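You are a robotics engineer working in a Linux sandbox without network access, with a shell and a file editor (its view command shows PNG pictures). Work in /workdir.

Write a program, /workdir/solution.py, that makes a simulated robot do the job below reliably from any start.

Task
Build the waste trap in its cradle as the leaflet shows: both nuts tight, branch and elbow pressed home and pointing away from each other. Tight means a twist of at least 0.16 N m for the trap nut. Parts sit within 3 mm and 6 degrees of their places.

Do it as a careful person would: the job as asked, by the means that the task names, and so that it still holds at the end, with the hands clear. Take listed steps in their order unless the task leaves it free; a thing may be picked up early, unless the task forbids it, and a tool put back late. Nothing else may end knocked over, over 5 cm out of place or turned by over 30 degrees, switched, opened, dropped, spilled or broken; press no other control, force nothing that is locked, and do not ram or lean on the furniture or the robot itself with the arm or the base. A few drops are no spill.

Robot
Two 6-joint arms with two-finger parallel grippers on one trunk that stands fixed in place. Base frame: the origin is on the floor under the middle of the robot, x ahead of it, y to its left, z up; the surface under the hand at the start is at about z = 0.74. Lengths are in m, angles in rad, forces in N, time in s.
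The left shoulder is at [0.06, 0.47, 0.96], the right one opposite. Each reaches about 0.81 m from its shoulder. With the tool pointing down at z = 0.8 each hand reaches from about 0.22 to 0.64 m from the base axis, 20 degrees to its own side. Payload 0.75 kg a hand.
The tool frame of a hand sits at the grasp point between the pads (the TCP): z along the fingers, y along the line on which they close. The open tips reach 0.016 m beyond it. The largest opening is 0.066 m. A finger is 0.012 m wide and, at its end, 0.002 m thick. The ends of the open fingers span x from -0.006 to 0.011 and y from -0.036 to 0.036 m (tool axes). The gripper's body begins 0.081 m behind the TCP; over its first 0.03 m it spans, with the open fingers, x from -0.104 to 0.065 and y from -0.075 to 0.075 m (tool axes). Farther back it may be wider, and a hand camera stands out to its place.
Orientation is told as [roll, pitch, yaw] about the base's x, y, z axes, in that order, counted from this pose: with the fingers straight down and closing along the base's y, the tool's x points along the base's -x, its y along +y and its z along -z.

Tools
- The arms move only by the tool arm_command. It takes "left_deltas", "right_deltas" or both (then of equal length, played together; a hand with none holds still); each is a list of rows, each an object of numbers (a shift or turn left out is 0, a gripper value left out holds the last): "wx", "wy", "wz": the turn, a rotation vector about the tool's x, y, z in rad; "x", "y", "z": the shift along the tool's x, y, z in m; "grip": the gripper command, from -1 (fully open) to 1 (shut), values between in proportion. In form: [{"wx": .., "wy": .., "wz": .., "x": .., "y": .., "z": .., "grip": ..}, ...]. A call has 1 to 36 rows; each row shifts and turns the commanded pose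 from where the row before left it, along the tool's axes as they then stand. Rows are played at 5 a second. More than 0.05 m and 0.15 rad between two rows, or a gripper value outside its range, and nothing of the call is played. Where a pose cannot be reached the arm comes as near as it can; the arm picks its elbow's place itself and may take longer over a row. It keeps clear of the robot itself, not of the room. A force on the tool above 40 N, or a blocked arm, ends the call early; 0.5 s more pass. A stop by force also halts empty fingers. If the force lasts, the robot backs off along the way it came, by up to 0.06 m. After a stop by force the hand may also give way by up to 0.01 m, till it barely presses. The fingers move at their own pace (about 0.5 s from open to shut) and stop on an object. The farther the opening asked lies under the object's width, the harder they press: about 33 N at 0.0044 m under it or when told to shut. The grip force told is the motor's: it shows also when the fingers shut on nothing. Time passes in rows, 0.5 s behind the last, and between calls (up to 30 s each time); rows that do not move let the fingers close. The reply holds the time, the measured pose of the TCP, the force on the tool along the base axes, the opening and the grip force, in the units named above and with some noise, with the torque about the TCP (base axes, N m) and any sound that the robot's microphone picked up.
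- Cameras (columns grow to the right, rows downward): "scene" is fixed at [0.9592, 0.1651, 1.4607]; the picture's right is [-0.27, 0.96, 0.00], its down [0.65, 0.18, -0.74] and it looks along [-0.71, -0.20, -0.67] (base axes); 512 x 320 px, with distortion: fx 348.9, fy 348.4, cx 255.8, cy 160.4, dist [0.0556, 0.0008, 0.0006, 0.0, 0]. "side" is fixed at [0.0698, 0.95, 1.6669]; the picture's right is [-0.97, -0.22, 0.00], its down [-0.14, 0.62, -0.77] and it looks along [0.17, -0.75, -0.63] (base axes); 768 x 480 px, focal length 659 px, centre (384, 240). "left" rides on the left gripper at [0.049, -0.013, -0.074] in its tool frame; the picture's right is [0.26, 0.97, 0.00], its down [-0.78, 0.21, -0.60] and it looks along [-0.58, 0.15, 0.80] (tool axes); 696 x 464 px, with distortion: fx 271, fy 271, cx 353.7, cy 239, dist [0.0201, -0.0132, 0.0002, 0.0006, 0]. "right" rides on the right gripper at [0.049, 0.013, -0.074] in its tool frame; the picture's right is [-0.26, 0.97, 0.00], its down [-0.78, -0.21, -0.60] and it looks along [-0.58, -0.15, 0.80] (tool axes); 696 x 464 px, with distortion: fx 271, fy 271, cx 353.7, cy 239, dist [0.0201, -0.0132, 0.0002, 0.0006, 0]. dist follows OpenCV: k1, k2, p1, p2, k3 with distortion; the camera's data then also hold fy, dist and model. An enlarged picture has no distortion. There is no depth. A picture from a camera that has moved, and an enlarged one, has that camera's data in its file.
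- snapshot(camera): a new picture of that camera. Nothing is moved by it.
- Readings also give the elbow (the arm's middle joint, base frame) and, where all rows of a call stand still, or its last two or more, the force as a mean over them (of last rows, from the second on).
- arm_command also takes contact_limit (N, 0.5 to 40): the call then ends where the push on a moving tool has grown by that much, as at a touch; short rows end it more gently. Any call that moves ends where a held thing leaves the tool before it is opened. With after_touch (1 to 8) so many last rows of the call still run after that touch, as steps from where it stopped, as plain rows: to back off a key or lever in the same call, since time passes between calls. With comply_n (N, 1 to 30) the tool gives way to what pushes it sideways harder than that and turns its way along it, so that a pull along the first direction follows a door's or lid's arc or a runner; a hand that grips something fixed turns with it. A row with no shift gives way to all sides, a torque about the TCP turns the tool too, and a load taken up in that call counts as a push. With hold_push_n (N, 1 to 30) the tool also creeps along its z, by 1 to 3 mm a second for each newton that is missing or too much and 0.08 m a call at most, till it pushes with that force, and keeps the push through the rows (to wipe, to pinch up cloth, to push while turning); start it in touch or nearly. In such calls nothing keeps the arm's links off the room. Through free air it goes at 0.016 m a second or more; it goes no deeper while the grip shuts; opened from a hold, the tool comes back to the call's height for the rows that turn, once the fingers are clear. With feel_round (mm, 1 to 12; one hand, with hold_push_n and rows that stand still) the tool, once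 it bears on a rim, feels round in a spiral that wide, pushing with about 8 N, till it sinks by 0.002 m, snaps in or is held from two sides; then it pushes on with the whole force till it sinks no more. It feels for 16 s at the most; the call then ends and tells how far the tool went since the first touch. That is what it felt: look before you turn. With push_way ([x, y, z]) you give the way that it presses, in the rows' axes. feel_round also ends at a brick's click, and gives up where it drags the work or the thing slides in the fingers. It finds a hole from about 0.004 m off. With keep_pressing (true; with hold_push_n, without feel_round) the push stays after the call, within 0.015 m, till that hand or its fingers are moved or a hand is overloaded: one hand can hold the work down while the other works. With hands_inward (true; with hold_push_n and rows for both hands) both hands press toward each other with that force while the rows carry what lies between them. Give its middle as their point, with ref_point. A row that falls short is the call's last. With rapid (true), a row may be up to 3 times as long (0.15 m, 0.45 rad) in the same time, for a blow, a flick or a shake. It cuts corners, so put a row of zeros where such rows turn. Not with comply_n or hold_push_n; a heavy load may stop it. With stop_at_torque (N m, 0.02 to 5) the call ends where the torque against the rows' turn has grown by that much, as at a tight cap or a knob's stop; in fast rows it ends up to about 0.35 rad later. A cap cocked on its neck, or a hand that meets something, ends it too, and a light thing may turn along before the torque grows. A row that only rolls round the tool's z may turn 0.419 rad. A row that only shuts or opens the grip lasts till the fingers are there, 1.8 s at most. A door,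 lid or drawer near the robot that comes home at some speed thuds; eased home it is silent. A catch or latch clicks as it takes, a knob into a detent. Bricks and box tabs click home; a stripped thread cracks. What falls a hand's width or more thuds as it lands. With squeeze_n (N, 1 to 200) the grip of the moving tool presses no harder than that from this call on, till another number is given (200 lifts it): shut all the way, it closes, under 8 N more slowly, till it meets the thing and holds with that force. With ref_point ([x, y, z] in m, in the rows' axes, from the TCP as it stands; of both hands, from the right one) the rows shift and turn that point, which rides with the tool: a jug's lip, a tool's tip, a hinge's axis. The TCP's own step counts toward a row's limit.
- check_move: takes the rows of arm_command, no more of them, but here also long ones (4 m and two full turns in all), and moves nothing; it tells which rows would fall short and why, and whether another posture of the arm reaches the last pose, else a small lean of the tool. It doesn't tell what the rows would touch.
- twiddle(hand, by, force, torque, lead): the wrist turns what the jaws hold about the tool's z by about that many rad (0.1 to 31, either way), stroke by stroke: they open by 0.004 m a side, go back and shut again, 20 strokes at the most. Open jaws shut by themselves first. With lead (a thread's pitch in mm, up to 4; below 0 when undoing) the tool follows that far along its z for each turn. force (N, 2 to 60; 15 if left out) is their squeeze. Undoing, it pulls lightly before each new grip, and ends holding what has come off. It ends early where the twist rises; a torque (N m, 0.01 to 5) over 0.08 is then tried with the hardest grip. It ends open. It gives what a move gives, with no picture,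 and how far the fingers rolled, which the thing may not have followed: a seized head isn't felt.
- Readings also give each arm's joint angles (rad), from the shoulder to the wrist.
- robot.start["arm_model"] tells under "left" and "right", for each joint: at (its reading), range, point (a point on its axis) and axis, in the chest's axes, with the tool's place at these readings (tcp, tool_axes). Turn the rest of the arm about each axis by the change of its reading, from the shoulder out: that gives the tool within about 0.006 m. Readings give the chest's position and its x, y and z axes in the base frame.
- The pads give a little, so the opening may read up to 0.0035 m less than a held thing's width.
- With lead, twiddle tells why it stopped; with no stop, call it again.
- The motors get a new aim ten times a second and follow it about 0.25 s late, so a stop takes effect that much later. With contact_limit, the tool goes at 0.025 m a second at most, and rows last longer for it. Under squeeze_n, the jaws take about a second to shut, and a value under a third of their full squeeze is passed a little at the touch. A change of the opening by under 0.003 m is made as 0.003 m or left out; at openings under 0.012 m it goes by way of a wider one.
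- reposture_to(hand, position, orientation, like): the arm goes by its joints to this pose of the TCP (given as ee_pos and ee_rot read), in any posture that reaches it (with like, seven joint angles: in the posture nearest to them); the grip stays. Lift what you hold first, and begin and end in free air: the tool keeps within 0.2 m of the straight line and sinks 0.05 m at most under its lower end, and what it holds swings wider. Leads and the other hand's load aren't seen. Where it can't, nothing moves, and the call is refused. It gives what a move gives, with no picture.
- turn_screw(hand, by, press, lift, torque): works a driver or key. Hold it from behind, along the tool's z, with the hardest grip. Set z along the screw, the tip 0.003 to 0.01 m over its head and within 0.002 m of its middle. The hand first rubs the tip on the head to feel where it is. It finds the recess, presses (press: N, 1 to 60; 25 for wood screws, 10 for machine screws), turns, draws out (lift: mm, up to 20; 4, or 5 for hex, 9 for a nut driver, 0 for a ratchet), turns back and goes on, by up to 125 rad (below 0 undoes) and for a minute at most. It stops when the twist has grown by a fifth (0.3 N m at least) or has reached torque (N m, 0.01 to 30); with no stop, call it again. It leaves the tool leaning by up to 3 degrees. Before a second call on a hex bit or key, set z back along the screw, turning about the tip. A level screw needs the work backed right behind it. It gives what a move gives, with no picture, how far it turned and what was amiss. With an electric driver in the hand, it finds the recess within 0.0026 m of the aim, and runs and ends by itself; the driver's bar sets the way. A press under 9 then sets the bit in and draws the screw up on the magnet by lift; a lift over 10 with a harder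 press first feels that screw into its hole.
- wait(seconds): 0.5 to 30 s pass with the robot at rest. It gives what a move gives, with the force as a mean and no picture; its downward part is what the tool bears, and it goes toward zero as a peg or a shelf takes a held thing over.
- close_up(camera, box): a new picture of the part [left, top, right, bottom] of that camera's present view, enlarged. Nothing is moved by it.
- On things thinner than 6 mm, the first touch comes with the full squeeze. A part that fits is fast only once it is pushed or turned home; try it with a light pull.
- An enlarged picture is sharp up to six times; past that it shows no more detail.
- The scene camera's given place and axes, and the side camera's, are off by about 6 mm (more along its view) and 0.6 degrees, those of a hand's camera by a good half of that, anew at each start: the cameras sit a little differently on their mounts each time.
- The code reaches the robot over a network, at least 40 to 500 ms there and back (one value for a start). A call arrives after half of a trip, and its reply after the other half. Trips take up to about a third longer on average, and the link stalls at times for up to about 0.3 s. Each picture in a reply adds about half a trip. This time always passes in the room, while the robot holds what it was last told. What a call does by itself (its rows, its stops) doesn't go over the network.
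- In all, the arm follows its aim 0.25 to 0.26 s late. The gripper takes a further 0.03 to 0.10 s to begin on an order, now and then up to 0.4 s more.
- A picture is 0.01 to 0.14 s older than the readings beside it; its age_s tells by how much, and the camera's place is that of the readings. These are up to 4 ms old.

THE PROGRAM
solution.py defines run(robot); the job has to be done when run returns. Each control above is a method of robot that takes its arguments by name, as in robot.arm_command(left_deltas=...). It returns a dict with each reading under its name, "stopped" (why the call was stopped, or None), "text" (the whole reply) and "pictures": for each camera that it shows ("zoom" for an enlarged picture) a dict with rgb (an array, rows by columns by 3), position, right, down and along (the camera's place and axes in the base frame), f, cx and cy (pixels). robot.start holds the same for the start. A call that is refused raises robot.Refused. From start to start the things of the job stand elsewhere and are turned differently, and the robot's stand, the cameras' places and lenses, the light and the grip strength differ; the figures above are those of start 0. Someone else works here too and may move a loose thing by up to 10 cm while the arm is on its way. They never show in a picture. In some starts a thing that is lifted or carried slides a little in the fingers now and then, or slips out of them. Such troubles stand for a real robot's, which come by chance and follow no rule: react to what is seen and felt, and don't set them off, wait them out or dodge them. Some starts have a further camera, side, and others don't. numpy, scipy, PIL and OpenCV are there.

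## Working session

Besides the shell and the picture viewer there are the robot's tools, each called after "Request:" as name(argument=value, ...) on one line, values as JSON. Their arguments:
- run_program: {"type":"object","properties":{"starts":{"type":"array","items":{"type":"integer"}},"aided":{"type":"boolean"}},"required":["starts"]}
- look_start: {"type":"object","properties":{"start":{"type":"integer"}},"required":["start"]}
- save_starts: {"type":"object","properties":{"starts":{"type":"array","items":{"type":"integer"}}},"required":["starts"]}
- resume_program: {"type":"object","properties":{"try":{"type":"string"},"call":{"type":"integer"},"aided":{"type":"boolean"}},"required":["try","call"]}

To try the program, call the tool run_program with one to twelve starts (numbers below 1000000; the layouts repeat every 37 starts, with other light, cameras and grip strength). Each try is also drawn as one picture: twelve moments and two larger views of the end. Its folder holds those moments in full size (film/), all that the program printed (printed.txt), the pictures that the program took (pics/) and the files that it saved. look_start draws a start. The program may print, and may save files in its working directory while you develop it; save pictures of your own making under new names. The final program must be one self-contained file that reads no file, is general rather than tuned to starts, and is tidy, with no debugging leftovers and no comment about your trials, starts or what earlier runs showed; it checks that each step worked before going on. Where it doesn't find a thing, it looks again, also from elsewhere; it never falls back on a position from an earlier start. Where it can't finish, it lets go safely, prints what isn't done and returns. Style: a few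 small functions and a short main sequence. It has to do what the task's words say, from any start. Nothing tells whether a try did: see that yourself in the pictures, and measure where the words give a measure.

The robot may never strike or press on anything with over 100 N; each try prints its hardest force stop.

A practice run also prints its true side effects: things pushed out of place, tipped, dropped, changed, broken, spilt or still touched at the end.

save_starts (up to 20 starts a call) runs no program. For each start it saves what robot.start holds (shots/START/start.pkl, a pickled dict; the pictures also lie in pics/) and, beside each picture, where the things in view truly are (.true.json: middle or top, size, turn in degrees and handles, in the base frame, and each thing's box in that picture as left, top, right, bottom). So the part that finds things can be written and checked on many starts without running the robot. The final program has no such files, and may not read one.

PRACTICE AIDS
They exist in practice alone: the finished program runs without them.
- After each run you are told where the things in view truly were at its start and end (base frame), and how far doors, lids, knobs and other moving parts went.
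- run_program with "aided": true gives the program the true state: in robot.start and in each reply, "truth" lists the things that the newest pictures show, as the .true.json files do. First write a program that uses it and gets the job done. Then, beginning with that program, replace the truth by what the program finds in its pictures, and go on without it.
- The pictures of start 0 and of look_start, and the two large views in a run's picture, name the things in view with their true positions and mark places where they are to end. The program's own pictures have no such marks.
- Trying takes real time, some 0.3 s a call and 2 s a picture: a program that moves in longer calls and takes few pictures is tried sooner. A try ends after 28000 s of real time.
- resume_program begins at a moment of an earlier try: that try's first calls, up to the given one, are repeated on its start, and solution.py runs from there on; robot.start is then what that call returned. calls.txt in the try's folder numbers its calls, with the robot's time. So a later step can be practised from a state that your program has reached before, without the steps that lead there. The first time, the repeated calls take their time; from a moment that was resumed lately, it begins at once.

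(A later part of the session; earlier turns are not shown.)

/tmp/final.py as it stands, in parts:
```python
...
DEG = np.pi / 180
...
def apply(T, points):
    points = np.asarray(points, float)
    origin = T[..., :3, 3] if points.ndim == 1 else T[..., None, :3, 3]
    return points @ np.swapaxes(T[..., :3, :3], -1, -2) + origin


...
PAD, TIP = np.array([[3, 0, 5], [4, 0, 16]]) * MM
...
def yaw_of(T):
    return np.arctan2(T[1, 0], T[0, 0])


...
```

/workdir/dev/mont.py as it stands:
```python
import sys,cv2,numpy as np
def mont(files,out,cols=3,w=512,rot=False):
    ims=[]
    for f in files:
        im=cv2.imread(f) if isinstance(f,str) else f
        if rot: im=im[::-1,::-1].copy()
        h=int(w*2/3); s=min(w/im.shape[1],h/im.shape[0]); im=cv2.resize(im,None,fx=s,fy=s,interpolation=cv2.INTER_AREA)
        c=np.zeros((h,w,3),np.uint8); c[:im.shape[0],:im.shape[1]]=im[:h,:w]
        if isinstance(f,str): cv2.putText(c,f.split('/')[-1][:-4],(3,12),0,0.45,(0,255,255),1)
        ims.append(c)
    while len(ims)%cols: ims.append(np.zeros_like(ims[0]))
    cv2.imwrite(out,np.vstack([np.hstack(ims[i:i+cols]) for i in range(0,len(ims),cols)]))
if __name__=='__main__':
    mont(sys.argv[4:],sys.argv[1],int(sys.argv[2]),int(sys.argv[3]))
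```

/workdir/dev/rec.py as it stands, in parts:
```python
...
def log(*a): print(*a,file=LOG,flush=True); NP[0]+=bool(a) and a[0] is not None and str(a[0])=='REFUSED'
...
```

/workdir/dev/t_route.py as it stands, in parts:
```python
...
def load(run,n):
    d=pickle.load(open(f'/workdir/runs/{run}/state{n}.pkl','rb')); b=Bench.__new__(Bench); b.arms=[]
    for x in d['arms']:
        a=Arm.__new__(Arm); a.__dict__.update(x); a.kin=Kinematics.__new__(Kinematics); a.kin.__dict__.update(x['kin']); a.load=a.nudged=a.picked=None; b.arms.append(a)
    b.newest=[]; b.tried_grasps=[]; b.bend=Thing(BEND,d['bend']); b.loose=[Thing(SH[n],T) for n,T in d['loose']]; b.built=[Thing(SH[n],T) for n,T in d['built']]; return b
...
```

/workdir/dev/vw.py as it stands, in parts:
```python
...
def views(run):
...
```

```bash
cd /workdir; n=$(grep -n "swing elbow" runs/051_start202/log.txt | head -1 | cut -d: -f1); sed -n "$((n-3)),$((n+26))p" runs/051_start202/log.txt | cut -c1-200; echo; n=$(grep -n "swing elbow.* 0 of 0" runs/044_start57/log.txt | head -1 | cut -d: -f1); sed -n "$((n-3)),$((n+30))p" runs/044_start57/log.txt | cut -c1-200; cat dev/vw.py
```

```text
   # 605 follow
SEAT elbow 0.76 [0.64 0.88] short 1.2 [-0.09  0.01] yaw -2.4 share 1.00
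   # 606 seat
swing elbow right 0 of 0 pitch 15 -3.3 [ 3.  0. 33.]
relook elbow True 0.86 [-0.1  -0.85  0.03] [395.92  -1.54 921.93]
   # 609 relook
relook elbow True 0.89 [ 0.06 -0.27 -0.28] [395.98  -1.81 921.65]
   # 611 relook
relook elbow True 0.88 [-1.96  0.26 -0.62] [394.02  -1.54 921.03]
   # 613 relook
  miss [-0.66 -2.94  0.65]
relook elbow True 0.83 [0.27 0.18 0.92] [394.29  -1.36 921.96]
   # 615 relook
  miss [-0.27  1.94  3.49]
relook elbow True 0.80 [-1.04  0.02 -0.74] [393.26  -1.34 921.21]
   # 617 relook
  miss [-1.62 -0.63  0.8 ]
shut t 939.2 tcp [396.63   1.49 925.83] lead [  4. -24.  -8.   5.   1.   0.] F [-8.1, -11.6, 0.5] M [0.2, -0.34, -0.16] gap 0.0437 33.1 
press 8 t 942.2 tcp [398.47   2.65 924.05] lead [  6. -23. -18.   0.  22.  13.] F [9.5, 8.7, 13.1] M [-0.6, 0.36, 0.17] gap 0.0437 33.0 
press 14 t 945.2 tcp [398.24   3.34 923.67] lead [  6. -14. -38.  -6.  45.  17.] F [7.3, 6.7, 19.5] M [-0.67, 0.48, 0.14] gap 0.0437 32.9 
press 18 t 948.2 tcp [399.39   3.63 924.4 ] lead [  7.  -9. -46.  -7.  58.  27.] F [1.6, -3.0, 21.7] M [-0.54, 0.43, 0.27] gap 0.0437 31.8  heard: snap
clear [-1.13 -0.23 -2.11]
FOLLOW 0.70 [-0.41  0.59  0.98] [-0.02 -0.25  0.26]
   # 627 follow
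SEAT elbow 0.74 [0.15 1.6 ] short 0.0 [-0.   -0.05] yaw 5.1 share 1.00
   # 628 seat
FOLLOW 0.70 [0.58 0.3  1.37] [-0.03 -0.34  0.19]
   # 631 follow
SEAT elbow 0.72 [1.09 0.78] short 0.1 [-0.14  0.01] yaw 5.1 share 1.00
   # 632 seat

   # 579 follow
SEAT elbow 0.74 [-0.73  0.29] short 1.2 [ 0.21 -0.25] yaw 1.1
   # 580 seat
swing elbow right 0 of 0 pitch 7 -3.4 [ 3.  0. 33.]
relook elbow True 0.79 [ 0.36 -1.56 -0.62] [401.24 -51.65 922.99]
   # 583 relook
relook elbow True 0.83 [1.67 0.27 0.4 ] [402.92 -51.38 923.4 ]
   # 585 relook
relook elbow True 0.87 [-0.5   0.55  0.87] [402.42 -50.83 924.27]
   # 587 relook
  miss [-0.    0.85  1.4 ]
shut t 1236.2 tcp [400.98 -43.09 928.7 ] lead [  3. -36.  -7.  -2.  -2.   1.] F [4.3, 4.0, -2.6] M [0.2, -0.1, 0.0] gap 0.0418 33.1 
press 8 t 1239.1 tcp [400.47 -43.2  925.39] lead [  3. -24. -41.  -4.  37.   1.] F [6.5, 7.5, 13.1] M [-0.61, 0.58, 0.02] gap 0.0418 33.0 
press 14 t 1242.1 tcp [400.08 -42.58 925.43] lead [  1. -14. -60.  -2.  61.   0.] F [3.8, 2.9, 20.3] M [-0.72, 0.89, 0.0] gap 0.0418 33.0 
press 18 t 1245.1 tcp [400.   -42.69 926.1 ] lead [  1.  -8. -69.  -2.  71.  -2.] F [0.7, -1.9, 22.0] M [-0.73, 1.03, 0.01] gap 0.0418 32.8 
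press 22 t 1248.1 tcp [400.11 -42.58 926.02] lead [  1.  -3. -79.  -2.  84.  -2.] F [-1.5, -3.9, 27.4] M [-0.9, 1.16, 0.11] gap 0.0418 32.6 
press 26 t 1251.1 tcp [400.38 -42.56 926.27] lead [  1.  -0. -84.  -1.  91.  -2.] F [-3.5, -6.2, 31.9] M [-1.03, 1.33, 0.06] gap 0.0421 33.0 
press 30 t 1254.1 tcp [400.13 -42.6  925.57] lead [  1.   5. -96.  -2. 105.  -2.] F [-3.6, -5.8, 37.0] M [-1.13, 1.56, 0.08] gap 0.0421 33.4 
clear [-0.75 -0.81 -1.1 ]
FOLLOW 0.66 [-0.6   0.48  2.14] [ 0.27 -0.03 -0.15]
   # 600 follow
SEAT elbow 0.77 [-0.77  1.24] short 1.9 [ 0.21 -0.3 ] yaw -9.9
   # 601 seat
FOLLOW 0.70 [-0.76 -0.44  0.45] [ 0.13  0.   -0.15]
   # 604 follow
SEAT elbow 0.77 [-1.22  0.18] short 0.2 [ 0.21 -0.08] yaw -9.9
   # 605 seat
swing elbow right 10 of 10 pitch 30 -3.0 [ 0.  0. 12.]
relook elbow True 0.82 [ 0.94 -0.35  0.1 ] [399.51 -50.34 922.74]
   # 608 relook
relook elbow True 0.77 [-1.94  0.53  0.57] [397.57 -49.81 923.31]
   # 610 relook
relook elbow True 0.69 [ 1.46  0.52 -0.1 ] [399.03 -49.29 923.2 ]
   # 612 relook
# offline access to the views of a run: V=views('031_start10'); v,things,known=V(870)
import sys,glob,os,pickle,json,re
sys.path.insert(0,'/workdir/dev')
exec(''.join(open(f).read() for f in sorted(glob.glob('/workdir/src/*.py'))))
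np.set_printoptions(precision=2,suppress=True,linewidth=200)
NAMES={LONG_PIPE:'long',SHORT_PIPE:'short',WASHER:'washer',NUT:'nut',BRANCH:'branch',ELBOW:'elbow',BEND:'bend'}
SH={v:k for k,v in NAMES.items()}
def log(*a): print(*a)
def draw(*a,**k): pass
def views(run):
    d='/workdir/runs/'+run
    calls=[int(l.split()[0]) for l in open(d+'/calls.txt') if 'close_up' in l]
    pics=sorted(glob.glob(d+'/pics/*_zoom.png'),key=lambda f:int(os.path.basename(f).split('_')[0]))
    pic=dict(zip(calls[len(calls)-len(pics):],pics)); recs={}
    f=open(d+'/views.pkl','rb')
    while True:
        try: r=pickle.load(f)
        except EOFError: break
        recs[r['n']]=r
    ref={}; c=0
    for l in open(d+'/log.txt'):
        c+=l.startswith('REFUSED') and int(run[:3])<=42
        if l.startswith('   #'): ref[int(l.split()[1])]=c
    off=next(o for o in range(3000) if all(n+o-ref[n] in pic for n in recs)); pic={n:pic[n+off-ref[n]] for n in recs}
    def get(n):
        r=recs[n]; rgb=cv2.imread(pic[n])[...,::-1].copy()
        v=View(dict(rgb=rgb,f=r['f'],cx=r['centre'][0]+.5,cy=r['centre'][1]+.5),r['at'],(),r['tint'])
        v.free=np.unpackbits(r['free'])[:v.free.size].reshape(v.free.shape)
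        return v,[Thing(SH[a],T) for a,T in r['things']],[Thing(SH[a],T) for a,T in r['known']]
    get.pic=pic; get.recs=recs
    return get
def paint(view,things,others=(),col=(0,255,0)):
    im=view.rgb[...,::-1].copy()
    for th in things:
        P,_=view.visible(th,[o for o in [*things,*others] if o is not th])
        for u in view.project(apply(th.at,P)): cv2.circle(im,tuple(np.rint(u*16).astype(int)),12,col,-1,cv2.LINE_AA,4)
    return im
from mont import mont
if __name__=='__main__':   # vw.py RUN cols width n... : montage of raw pictures
    V=views(sys.argv[1]); mont([V.pic[int(n)] for n in sys.argv[4:]],'/tmp/m.png',int(sys.argv[2]),int(sys.argv[3]))
```

```bash
cd /workdir; cat > /tmp/h.py <<'E'
import sys; sys.path.insert(0,'/workdir/dev')
from t_route import *
for run,st,ns in (('051_start202',566,(606,609,611,613,615,617,628)),('044_start57',None,(580,583,585,587,601))):
    st=st or max(int(re.findall(r'\d+',os.path.basename(f))[0]) for f in glob.glob(f'/workdir/runs/{run}/state*.pkl'))
    b=load(run,st); arm=b.arms[1]; V=views(run)
    for n in ns:
        v,(el,),_=V(n); tool=v.at@inv(arm.mount); g=inv(el.at)@tool
        print(run,n,'elbow yaw %.1f'%(yaw_of(el.at)/DEG),'tool y-axis heading in elbow %.1f'%(np.arctan2(g[0,1],g[1,1])/DEG), apply(g,PAD)*1e3)
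E
python3 /tmp/h.py; python3 dev/mont.py /tmp/m.png 3 520 runs/051_start202/v6{09,11,13,15,17,28}_*.jpg
```

```text
051_start202 606 elbow yaw -92.1 tool y-axis heading in elbow -126.3 [ 35.1  -31.05 133.  ]
051_start202 609 elbow yaw -92.2 tool y-axis heading in elbow -179.7 [ 21.9   -2.02 107.43]
051_start202 611 elbow yaw -92.1 tool y-axis heading in elbow -179.9 [ 8.56 -0.84 52.86]
051_start202 613 elbow yaw -92.0 tool y-axis heading in elbow -179.7 [ 3.59  1.67 32.29]
051_start202 615 elbow yaw -91.9 tool y-axis heading in elbow -179.9 [ 3.67 -2.85 29.39]
051_start202 617 elbow yaw -91.9 tool y-axis heading in elbow -179.2 [ 5.29 -0.57 32.  ]
051_start202 628 elbow yaw -84.6 tool y-axis heading in elbow -139.0 [ 41.77 -26.47 133.18]
044_start57 580 elbow yaw -88.2 tool y-axis heading in elbow -139.4 [ 39.42 -33.98 143.51]
044_start57 583 elbow yaw -88.2 tool y-axis heading in elbow 179.7 [ 11.51  -3.43 105.22]
044_start57 585 elbow yaw -88.1 tool y-axis heading in elbow -179.8 [ 5.26  0.74 53.31]
044_start57 587 elbow yaw -88.1 tool y-axis heading in elbow 179.8 [ 3.01 -0.67 31.6 ]
044_start57 601 elbow yaw -99.2 tool y-axis heading in elbow -150.5 [ 47.08 -25.57 143.4 ]
```

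View /tmp/m.png

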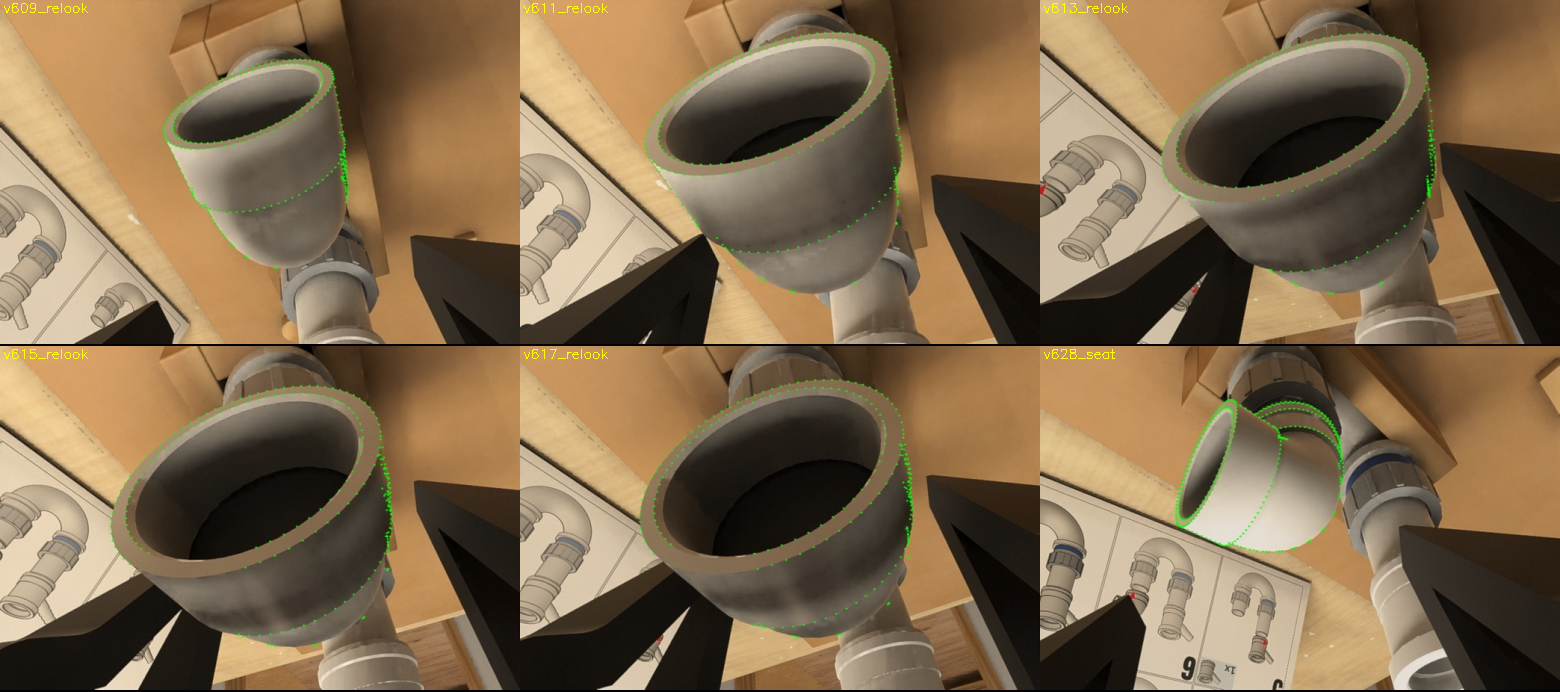

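```bash
cd /workdir; grep -n "TROUBLE\|== state" runs/051_start204/log.txt; f=runs/051_start204/log.txt; awk '/== state.*long/{n++} n>=1' $f | grep -v "^   #" | cut -c1-200 | head -130
```

```text
77:== state 105 calibrated
123:== state 141 long
133:TROUBLE short it is no longer where it was
316:TROUBLE short something is in its way
374:== state 317 short
424:== state 351 washer
533:== state 415 washer
610:TROUBLE nut it looks different from each side
706:== state 565 nut
717:TROUBLE nut the hand met something
864:== state 702 nut
933:== state 767 branch
1047:== state 869 elbow
== state 141 long
plan short right cost 0.6 pitch -0 lean 1 [ 0.  0. 53.] 1
relook short True 0.88 [-2.46 -1.97 -0.49] [213.51 -74.26 793.62]
plan short right cost 0.6 pitch -0 lean 0 [ 0.  0. 53.] 1
plan short right cost 0.6 pitch -0 lean 0 [ 0.  0. 53.] 1
relook short False 0.23 [-11.23  18.63  14.35] [202.29 -55.64 807.97]
relook short False 0.20 [-22.63  -4.7   -8.21] [190.89 -78.97 785.41]
TROUBLE short it is no longer where it was
clear [-0.86  0.58  0.94]
FOLLOW 0.78 [ 1.45 -0.07  0.34] [-0.15 -0.16  0.66]
SEAT short 0.33 [ 0.03 -3.13] short 33.2 [-5.05  2.35] yaw -0.7 share 1.00
FOLLOW 0.75 [3.07 0.49 0.06] [-0.17 -0.15  0.67]
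SEAT short 0.33 [ 3.14 -0.56] short 2.8 [1.   3.47] yaw -0.2 share 0.84
FOLLOW 0.84 [0.44 0.89 0.45] [-0.15 -0.44  0.78]
SEAT short 0.24 [1.56 0.41] short 1.3 [3.67 1.07] yaw -0.1 share 0.74
plan short right cost 0.6 pitch -0 lean 0 [ 0.  0. 53.] 1
relook short False 0.12 [-0.35 -1.19 12.54] [213.16 -75.46 806.16]
relook washer True 0.85 [-0.43 -0.84 -0.18] [ 295.   -151.94  771.34]
identify False [ 0.33 -0.04  0.78] [('short', np.float64(0.88)), ('short', np.float64(0.88)), ('short', np.float64(0.87)), ('elbow', np.float64(0.38))]
plan short right cost 0.6 pitch -0 lean 1 [ 0.  0. 53.] 1
relook short True 0.88 [-2.46  2.44 -1.21] [310.76 -54.38 795.04]
plan short right cost 0.6 pitch -0 lean 0 [ 0.  0. 53.] 1
plan short right cost 0.6 pitch -0 lean 0 [ 0.  0. 53.] 1
relook short True 0.87 [-0.38 -0.19  1.11] [310.38 -54.57 796.15]
relook short True 0.87 [-0.17  0.64 -1.04] [310.21 -53.93 795.11]
relook short True 0.87 [-0.4  -0.51 -0.71] [309.81 -54.45 794.4 ]
  miss [-0.5   0.9   0.86]
shut t 384.1 tcp [313.81 -55.6  815.53] lead [ 5. -5. -3. -2.  0.  4.] F [3.2, 3.9, 8.2] M [-0.42, 0.35, -0.05] gap 0.0385 33.2 
DRAW IN [0. 0. 0.] 12 [27.36 27.36 27.36 27.36 27.36 27.36 27.36 27.36 27.36 27.36 27.36 27.36]
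  load 0.84 gap 0.0385 [-1.03 -1.75 -0.49] [-0.71  0.64]
FREE 40.59423404748418
carry 0 0.008448776879304487 1 lean 1 yaw 135
FOLLOW 0.53 [0.35 5.92 2.08] [ 0.22 -0.13  0.16]
  load 0.86 gap 0.0385 [ 0.15 -0.16  0.03] [-0.08  0.26]
  base 0.33 [ 0.32 -0.22  0.32] [0.04 0.07]
lower [-0.28 -5.47 25.08] [ -3. -48.  16.   4. -15.  -1.] tip 0.0
  load 0.86 gap 0.0385 [-0.03 -0.02  0.01] [0.01 0.38]
  base 0.30 [ 1.05  0.05 -0.15] [ 0.14 -0.  ]
lower [-0.74  0.2   4.56] [  1. -11.   5.   5.  -7.  -2.] tip 0.0
  load 0.87 gap 0.0385 [-0.    0.01 -0.02] [-0.16 -0.22]
  base 0.38 [0.94 0.46 0.26] [0.01 0.02]
lower [-0.28  2.48  0.23] [ -2. -23.  15.   5. -12.  -5.] tip 0.0
  load 0.86 gap 0.0385 [ 0.03 -0.01 -0.04] [-0.03 -0.02]
  base 0.38 [ 0.55 -0.29  0.14] [0.04 0.06]
lower [0.09 1.1  6.57] [ -3. -23.   8.   5. -11.  -6.] tip 0.0
  load 0.87 gap 0.0385 [-0.02  0.01  0.03] [-0.15 -0.2 ]
  base 0.34 [0.8  0.85 0.21] [ 0.07 -0.01]
lower [1.09 1.53 3.54] [ -4. -23.  12.   5.  -7.  -5.] tip 0.0
  load 0.87 gap 0.0385 [ 0.03 -0.03 -0.02] [0.29 0.31]
  base 0.44 [ 0.83  1.02 -0.18] [ 0.04 -0.1 ]
lower [-1.83 -1.82  1.67] [ -4. -23.   9.   4.  -2.  -5.] tip 0.0
  load 0.86 gap 0.0385 [ 0.01  0.04 -0.01] [ 0.14 -0.27]
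  base 0.39 [ 0.95  0.46 -0.28] [ 0.02 -0.12]
lower [ 0.68 -0.49  4.62] [  0. -23.   2.  -1.  -9.  -3.] tip 0.0
  load 0.87 gap 0.0385 [ 0.02 -0.01 -0.05] [-0.51 -0.57]
  base 0.38 [1.26 0.65 0.07] [ 0.06 -0.09]
lower [1.96 0.81 0.86] [  3. -18.   9.  -0. -10.   2.] tip 0.0
  load 0.87 gap 0.0385 [-0.02 -0.    0.04] [-0.33 -0.33]
  base 0.34 [ 0.47  0.99 -0.31] [ 0.06 -0.2 ]
lower [0.28 0.48 0.22] [  3. -18. -13.   0.   9.   3.] tip 0.1
  load 0.87 gap 0.0385 [-0.   -0.   -0.02] [-0.53 -0.6 ]
  base 0.39 [ 0.95  1.28 -0.2 ] [ 0.03 -0.16]
lower [0.79 1.14 0.95] [  2. -14.   4.   1.  -6.   1.] tip 0.1
  load 0.86 gap 0.0385 [-0.09  0.07 -0.02] [-0.65 -0.83]
  base 0.39 [ 1.06  0.61 -0.22] [ 0.12 -0.09]
lower [ 0.91  0.65 -0.01] [ 1. -6.  2.  4. -3. -0.] tip 0.1
  load 0.86 gap 0.0385 [-0.3   0.07 -0.  ] [-0.49 -1.36]
  base 0.38 [ 0.64  1.26 -0.52] [ 0.04 -0.15]
lower [0.38 1.3  0.29] [ 2.  0.  6.  3. -3.  0.] tip 0.5
  load 0.87 gap 0.0385 [-0.3   0.04 -0.06] [-0.57 -1.75]
  base 0.41 [ 1.4   1.04 -0.29] [ 0.08 -0.15]
lower [0.61 1.14 0.54] [ 5.  5. 11. -3. -4.  2.] tip 0.9
  load 0.88 gap 0.0385 [-0.29  0.05 -0.03] [-0.61 -1.48]
  base 0.37 [ 1.    0.97 -0.22] [ 0.09 -0.17]
lower [0.12 1.31 0.52] [ 4.  1. -5. -4.  5.  5.] tip 0.0
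  load 0.87 gap 0.0385 [-0.04 -0.01 -0.03] [-0.99 -0.81]
  base 0.39 [ 1.94  1.14 -0.19] [ 0.11 -0.15]
lower [-0.24 -0.03  0.72] [  1.   0. -10.   2.  10.   1.] tip 0.0
  load 0.88 gap 0.0385 [-0.54  0.32 -0.12] [-0.42 -1.36]
  base 0.37 [ 1.18  0.76 -0.04] [ 0.05 -0.13]
lower [-0.55  0.59  0.67] [ -1.   3.   4.   7. -10.  -5.] tip 0.8
  load 0.87 gap 0.0385 [-0.71  0.28 -0.09] [-0.35 -2.16]
  base 0.38 [ 1.41  1.11 -0.01] [ 0.09 -0.16]
lower [0.   1.48 0.7 ] [ 2. 12.  3. -0. -7.  2.] tip 1.7
  load 0.86 gap 0.0385 [-0.99  0.24 -0.18] [-0.19 -2.68]
  base 0.37 [ 1.53  1.04 -0.15] [ 0.07 -0.18]
lower [-0.04  1.39  0.48] [  4.  17.   8.  -4. -10.  -3.] tip 3.0
  load 0.87 gap 0.0385 [-0.75  0.04 -0.08] [-0.82 -2.21]
  base 0.37 [ 1.96  0.3  -0.23] [ 0.07 -0.22]
lower [0.29 1.37 0.05] [ 2. 13. -7.  1.  7.  5.] tip 3.9
  load 0.87 gap 0.0385 [-0.1  -0.04 -0.01] [-0.77 -1.63]
  base 0.38 [ 2.22  1.42 -0.59] [ 0.05 -0.21]
lower [-0.54  1.03  0.88] [ 2.  5.  3. -3.  3.  1.] tip 0.0
  load 0.87 gap 0.0385 [-0.05  0.02 -0.01] [-1.05 -1.23]
  base 0.47 [ 1.52  0.28 -3.99] [ 0.04 -2.2 ]
lower [-1.    2.19  4.4 ] [-2.  1. -4.  0.  6. -4.] tip 0.0
  load 0.87 gap 0.0385 [-0.02  0.01 -0.  ] [-1.03 -1.16]
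  base 0.45 [ 1.55 -0.06 -3.96] [-0.05 -2.33]
lower [-0.98  2.2   4.69] [-7.  1.  3.  5. -4. -8.] tip 0.0
  load 0.87 gap 0.0385 [-0.46 -0.01 -0.09] [-0.31 -1.78]
  base 0.47 [ 1.59 -0.65 -3.98] [-0.06 -2.41]
lower [-0.65  2.41  4.04] [-8.  0. 10.  1. -7. -6.] tip 0.0
  load 0.87 gap 0.0385 [-1.11 -0.06 -0.22] [-0.29 -2.42]
  base 0.52 [ 1.89 -0.49 -4.1 ] [-0.13 -2.48]
lower [-0.53  2.39  4.32] [-1.  1. 13.  3. -5. -0.] tip 0.0
  load 0.85 gap 0.0385 [-1.01 -0.04 -0.26] [-0.36 -2.77]
  base 0.49 [ 1.98 -0.64 -4.28] [-0.2  -2.64]
lower [-0.64  2.56  3.98] [ 0.  1. 17. -0. -3.  4.] tip 0.0
  load 0.74 gap 0.0385 [-0.42 -0.61 -0.8 ] [-1.09 -3.65]
  base 0.45 [ 2.04 -0.83 -4.91] [-0.26 -2.63]
lower [0.72 1.06 4.81] [ 1.  5. 12.  2.  3. -5.] tip 0.0
  load 0.84 gap 0.0385 [-2.11  0.23  0.09] [ 1.12 -1.23]
  base 0.50 [ 0.99  0.83 -8.62] [-0.03 -4.26]
lower [-2.2   3.43  6.23] [  2. -14.  -1.  -3.  -2.  -4.] tip 0.0
  load 0.86 gap 0.0385 [-0.04  0.01 -0.06] [-0.35 -0.38]
  base 0.48 [ 1.22 -0.88 -4.85] [-0.23 -2.47]
lower [-0.09  2.8   5.86] [ -3. -21.   2.  -1.  -1.   1.] tip 0.0
  load 0.86 gap 0.0385 [-0.01  0.   -0.01] [-0.51 -0.54]
  base 0.50 [ 0.99 -0.62 -5.35] [-0.23 -2.53]
lower [0.29 2.32 6.09] [ -7. -14.  -0.   1.   7.  -5.] tip 0.0
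  load 0.86 gap 0.0385 [-0.02 -0.03  0.  ] [-0.52 -0.6 ]
  base 0.51 [ 0.87 -0.45 -6.36] [-0.18 -2.74]
lower [0.11 1.7  7.19] [-9. -9.  3.  3.  0. -5.] tip 0.0
  load 0.86 gap 0.0385 [ 0.01  0.01 -0.01] [-0.74 -0.96]
  base 0.50 [ 1.63 -0.87 -7.42] [-0.15 -2.88]
lower [1.   1.01 6.32] [-10.   3.  -7.   5.  10.  -6.] tip 0.0
  load 0.87 gap 0.0385 [-0.05 -0.01  0.01] [-0.72 -1.11]
  base 0.41 [  0.38  -0.55 -11.57] [ 0.16 -3.33]
lower [1.53 0.37 6.97] [-8.  7.  3.  5. -5. -6.] tip 0.0
  load 0.84 gap 0.0385 [-0.12  0.01 -0.04] [-0.68 -1.35]
```

```bash
cd /workdir; python3 dev/mont.py /tmp/m.png 3 520 runs/051_start204/v19{1,2,4}_*.jpg runs/051_start204/v206_*.jpg runs/051_start196/v15{7,8}_*.jpg; f=runs/051_start204/log.txt; sed -n '590,612p;706,722p' $f | cut -c1-220
```

```text
clear [ 0.82  1.4  -2.96]
FOLLOW 0.79 [-2.51  0.5  -0.74] [ 0.26 -0.2  -1.04]
   # 456 follow
SEAT nut 0.82 [-2.17  1.64] short 9.5 [-0.6  -0.28] yaw 47.9 share 0.55
   # 457 seat
swing nut left -163 of -240 pitch 15 -1.0 [ 0.  0. 15.]
relook nut True 0.73 [  1.94  -0.64 -48.01] [405.31  45.3  825.97]
   # 460 relook
swing nut left -10 of -240 pitch 52 26.2 [ 0.  0. 15.]
relook nut True 0.74 [  1.69 -23.7    7.35] [407.    21.6  833.32]
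   # 465 relook
swing nut left -48 of -240 pitch 52 47.9 [ 0.  0. 15.]
relook nut True 0.53 [11.58 28.61  2.52] [418.58  50.21 835.84]
   # 470 relook
swing nut right -10 of -240 pitch 52 4.4 [ 0.  0. 15.]
relook nut True 0.77 [ 14.03 -11.94   8.5 ] [432.61  38.27 844.33]
   # 476 relook
swing nut left -10 of -240 pitch 45 23.1 [ 0.  0. 15.]
relook nut True 0.51 [-11.1   27.16   7.86] [421.52  65.43 852.2 ]
   # 481 relook
TROUBLE nut it looks different from each side
clear [ 0.93  0.16 -2.62]
FOLLOW 0.68 [-3.37  0.6  -0.73] [ 0.17 -0.12 -0.92]
== state 565 nut
plan nut right cost 0.8 pitch 7 lean 7 [ 0.  0. 15.] 1
relook nut True 0.85 [-5.77  2.33 -1.15] [ 239.46 -298.55  774.44]
   # 570 relook
plan nut right cost 1.0 pitch -0 lean 0 [ 0.  0. 15.] 1
plan nut right cost 1.0 pitch -0 lean 0 [ 0.  0. 15.] 1
relook nut True 0.81 [ 0.53  0.56 -0.76] [ 239.99 -298.    773.68]
   # 573 relook
relook nut True 0.85 [-0.2  -0.34 -0.76] [ 239.8  -298.34  772.92]
   # 575 relook
STOP None ["right hand out of reach, approached as far as the arm can: row 5 (row 5: the arm would meet the robot's body; short by 0.005 m and 0.0 rad)", "right joints allow a turn about the tool's z of: [0.0, 0.0]"]
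TROUBLE nut the hand met something
clear [1.31 1.84 3.  ]
FOLLOW 0.79 [-0.49  0.57  1.36] [-0.06 -0.45 -0.11]
   # 583 follow
SEAT nut 0.33 [-0.9   4.58] short 20.2 [13.76  8.49] yaw -2.6 share 0.52
   # 584 seat
```

View /tmp/m.png

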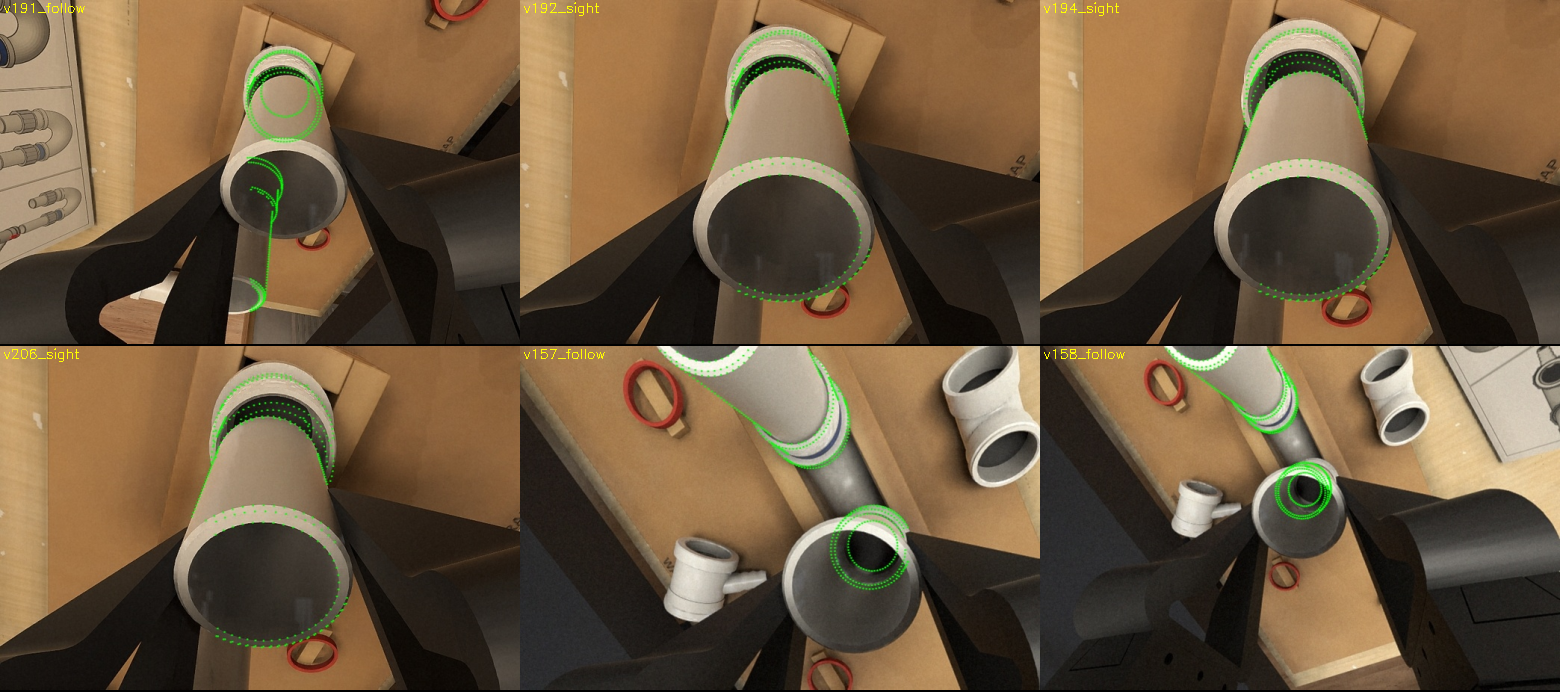

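```bash
cd /workdir; cat > /tmp/f2.py <<'E'
import glob,re,numpy as np
for f in sorted(glob.glob('runs/04[456]*/log.txt')+glob.glob('runs/05[01]*/log.txt')):
    L=open(f).read().split('\n')
    for i,l in enumerate(L):
        if l.startswith('FOLLOW') and any(k.startswith('carry') for k in L[max(0,i-4):i]):
            x=[float(v) for v in re.findall(r'-?\d+\.\d*',l)]
            if np.hypot(x[1],x[2])>3.3 and x[0]>.5:
                part=[k for k in L[:i] if k.startswith('plan')][-1].split()[1]
                print(f.split('/')[1],L[i+1].split()[1],part,x[:4],'SHIFT' if np.hypot(x[1],x[2])>4 else '     ',[re.sub(r'\s+',' ',k[7:]).split('] [')[0] for k in L[i:i+22] if k.startswith('  base')][:4])
E
python3 /tmp/f2.py;  python3 dev/mont.py /tmp/m.png 3 520 runs/051_start204/v4{57,60,65,70,76,81}_*.jpg
```

```text
044_start42 284 washer [0.8, 3.46, -0.77, 0.31]       ['0.80 [ 2.62 -0.78 0.13', '0.83 [ 2.5 -0.96 -0.32', '0.90 [ 2.14 -0.97 -0.46', '0.90 [ 2.06 -0.96 -0.36']
044_start42 458 nut [0.75, -1.95, -2.96, 0.32]       ['0.78 [-0.54 -1.42 -4.43', '0.90 [-1.51 -1.9 0.12', '0.91 [-0.35 -1.51 0.1 ', '0.87 [ 0.12 -0.72 -0.01']
044_start45 599 elbow [0.81, 4.96, -2.68, -1.01] SHIFT ['0.85 [ 0.11 -0.3 -0.28', '0.89 [-0.16 -1.02 -1.49', '0.84 [-0.4 -0.93 -2.68', '0.87 [-0.54 -0.38 -2.57']
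044_start48 575 elbow [0.81, -3.57, -2.06, -1.8] SHIFT ['0.89 [ 0.69 0.7 -0.41', '0.75 [-0.38 0.84 -2.91', '0.83 [-0.02 0.95 -2.49', '0.87 [-0.51 1.35 -0.99']
045_start100 764 elbow [0.77, 2.39, 3.27, -5.06] SHIFT ['0.43 [-0.61 1.03 -0.09', '0.46 [-3.97 1.83 3.52', '0.60 [-3.16 1.43 1.45', '0.71 [-4.34 1.65 0.47']
045_start95 312 nut [0.79, 1.59, -5.67, 0.01] SHIFT ['0.84 [-0.27 -0.34 0.2 ', '0.81 [-0.24 0.14 0.27', '0.91 [0.03 0.63 0.23', '0.90 [0.12 0.45 0.02']
045_start95 518 branch [0.84, 3.47, 3.26, 0.16] SHIFT ['0.83 [-0.48 -0.75 0.81', '0.53 [-0.63 0.15 0.73', '0.90 [-0.93 0.4 0.21', '0.88 [-0.87 0.73 -0.03']
045_start95 584 elbow [0.75, 5.22, -3.54, 0.98] SHIFT ['0.83 [ 0.13 -0.2 0.74', '0.81 [-0.53 1.11 -0.87', '0.82 [-0.91 1.12 -0.86', '0.83 [-0.72 1.09 -1.46']
046_start133 226 washer [0.87, -2.46, 2.23, -0.1]       ['0.87 [-2.31 2.06 -0.42', '0.86 [-1.13 2.37 -0.56', '0.91 [-0.85 2.07 -0.32', '0.91 [-0.71 1.79 -0.75']
046_start133 445 nut [0.57, -4.19, 5.14, 4.87] SHIFT ['0.59 [0.28 0.2 0.68', '0.66 [-1. 0.11 0.16', '0.74 [-1.63 0.6 0.25', '0.74 [-0.84 0.02 0.73']
046_start138 623 elbow [0.63, 4.03, -0.26, 1.42] SHIFT ['0.79 [ 0.11 -0.04 1.39', '0.79 [-1.04 -0.03 -0.87', '0.74 [-0.71 -0.12 -1.02', '0.67 [-1.48 0.1 -1.07']
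046_start142 658 branch [0.87, 0.01, -3.62, -1.58]       ['0.88 [-0.02 -3.39 -1.82', '0.88 [-0.95 -3.79 -2.22', '0.90 [-0.69 -3.69 -2.19', '0.89 [-0.68 -3.49 -2.08']
046_start145 568 elbow [0.91, 0.4, 5.17, 0.97] SHIFT ['0.78 [0.46 0.16 0.91', '0.64 [-0.32 -1.74 -0.33', '0.76 [-0.35 -1.76 -1.98', '0.76 [-0.5 -2.02 -1.98']
050_start152 656 elbow [0.56, 0.69, -5.65, -3.09] SHIFT ['0.79 [-0. 0.19 -0.61', '0.86 [ 2.71 4.08 -1.87', '0.89 [ 2.46 4.44 -1.69', '0.92 [ 2.08 4.3 -2.06']
050_start180 638 elbow [0.84, 4.41, -0.01, 0.93] SHIFT ['0.88 [-0.23 0.37 0.8 ', '0.89 [-0.41 -0.37 0.21', '0.89 [-0.16 -0.25 0.64', '0.86 [ 0.1 -0.48 0.33']
051_start190 800 elbow [0.53, -0.83, -4.62, -2.53] SHIFT ['0.76 [0.14 0.13 0.01', '0.61 [-0.25 1.65 -3.57', '0.81 [-2.24 4.85 -2.44', '0.85 [-2.03 5.04 -2.87']
051_start196 158 short [0.58, -4.53, 2.56, 5.4] SHIFT ['0.40 [-0.02 -0.17 0.09', '0.34 [ 0.1 0.62 -0.15', '0.51 [ 3.15 -2.6 -0.55', '0.51 [ 3.74 -2.96 -0.73']
051_start196 210 washer [0.79, -0.13, -4.35, 0.93] SHIFT ['0.77 [-0.16 0.4 0.82', '0.84 [-0.96 -0.02 -0.05', '0.78 [-0.2 0.17 -0.21', '0.84 [-0.56 0.23 -0.19']
051_start196 255 washer [0.81, 9.67, 2.19, 1.48] SHIFT ['0.83 [ 0.38 -0.43 1.31', '0.80 [-0.69 0.1 0.04', '0.85 [ 0.11 0.54 -0.87', '0.87 [ 0.32 -0.03 -0.09']
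051_start199 563 elbow [0.58, -0.1, -4.93, -2.93] SHIFT ['0.74 [ 0.12 0.17 -2.28', '0.77 [ 2.29 4.88 -1.7 ', '0.83 [ 2.25 4.93 -2.13', '0.85 [ 1.97 5.25 -1.87']
051_start204 191 short [0.53, 0.35, 5.92, 2.08] SHIFT ['0.33 [ 0.32 -0.22 0.32', '0.30 [ 1.05 0.05 -0.15', '0.38 [0.94 0.46 0.26', '0.38 [ 0.55 -0.29 0.14']
```

View /tmp/m.png

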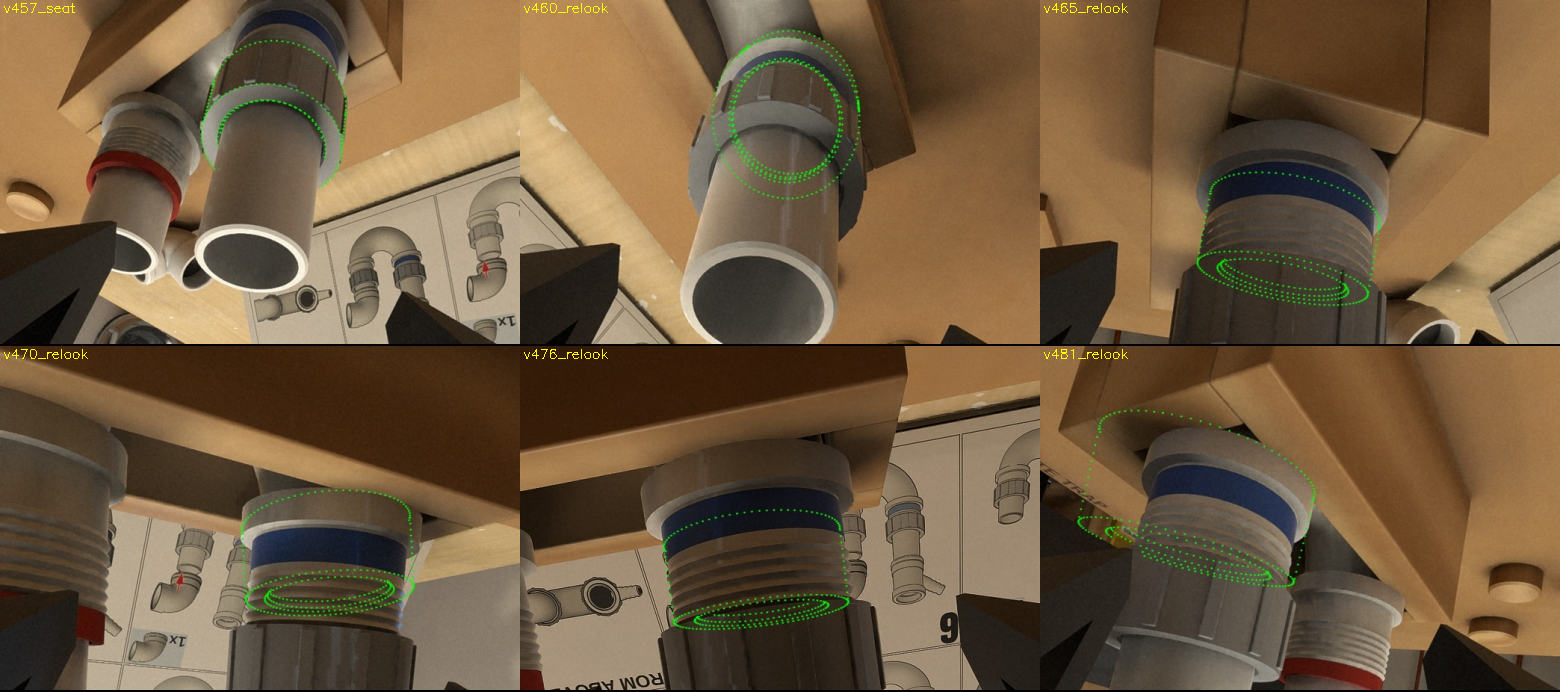

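```bash
cd /workdir; cat > /tmp/f3.py <<'E'
import glob,re,numpy as np
n=0
for f in sorted(glob.glob('runs/04[456]*/log.txt')+glob.glob('runs/05[01]*/log.txt')):
    L=open(f).read().split('\n')
    for i,l in enumerate(L):
        if l.startswith('relook'):
            x=np.array([float(v) for v in re.findall(r'-?\d+\.\d*',l)])
            if len(x)==7 and x[6]-x[3]>835:
                n+=1
                if np.linalg.norm(x[1:4])>7 or 'False' in l: print(f.split('/')[1],L[i+1].split()[1],l)
print(n)
E
python3 /tmp/f3.py
```

```text
046_start143 503 relook nut True 0.68 [5.55 4.64 3.04] [408.31 -85.99 876.72]
050_start152 446 relook nut True 0.68 [ 4.58 -5.37 -0.5 ] [405.13   4.76 876.55]
051_start204 460 relook nut True 0.73 [  1.94  -0.64 -48.01] [405.31  45.3  825.97]
051_start204 476 relook nut True 0.77 [ 14.03 -11.94   8.5 ] [432.61  38.27 844.33]
051_start204 481 relook nut True 0.51 [-11.1   27.16   7.86] [421.52  65.43 852.2 ]
2940
```

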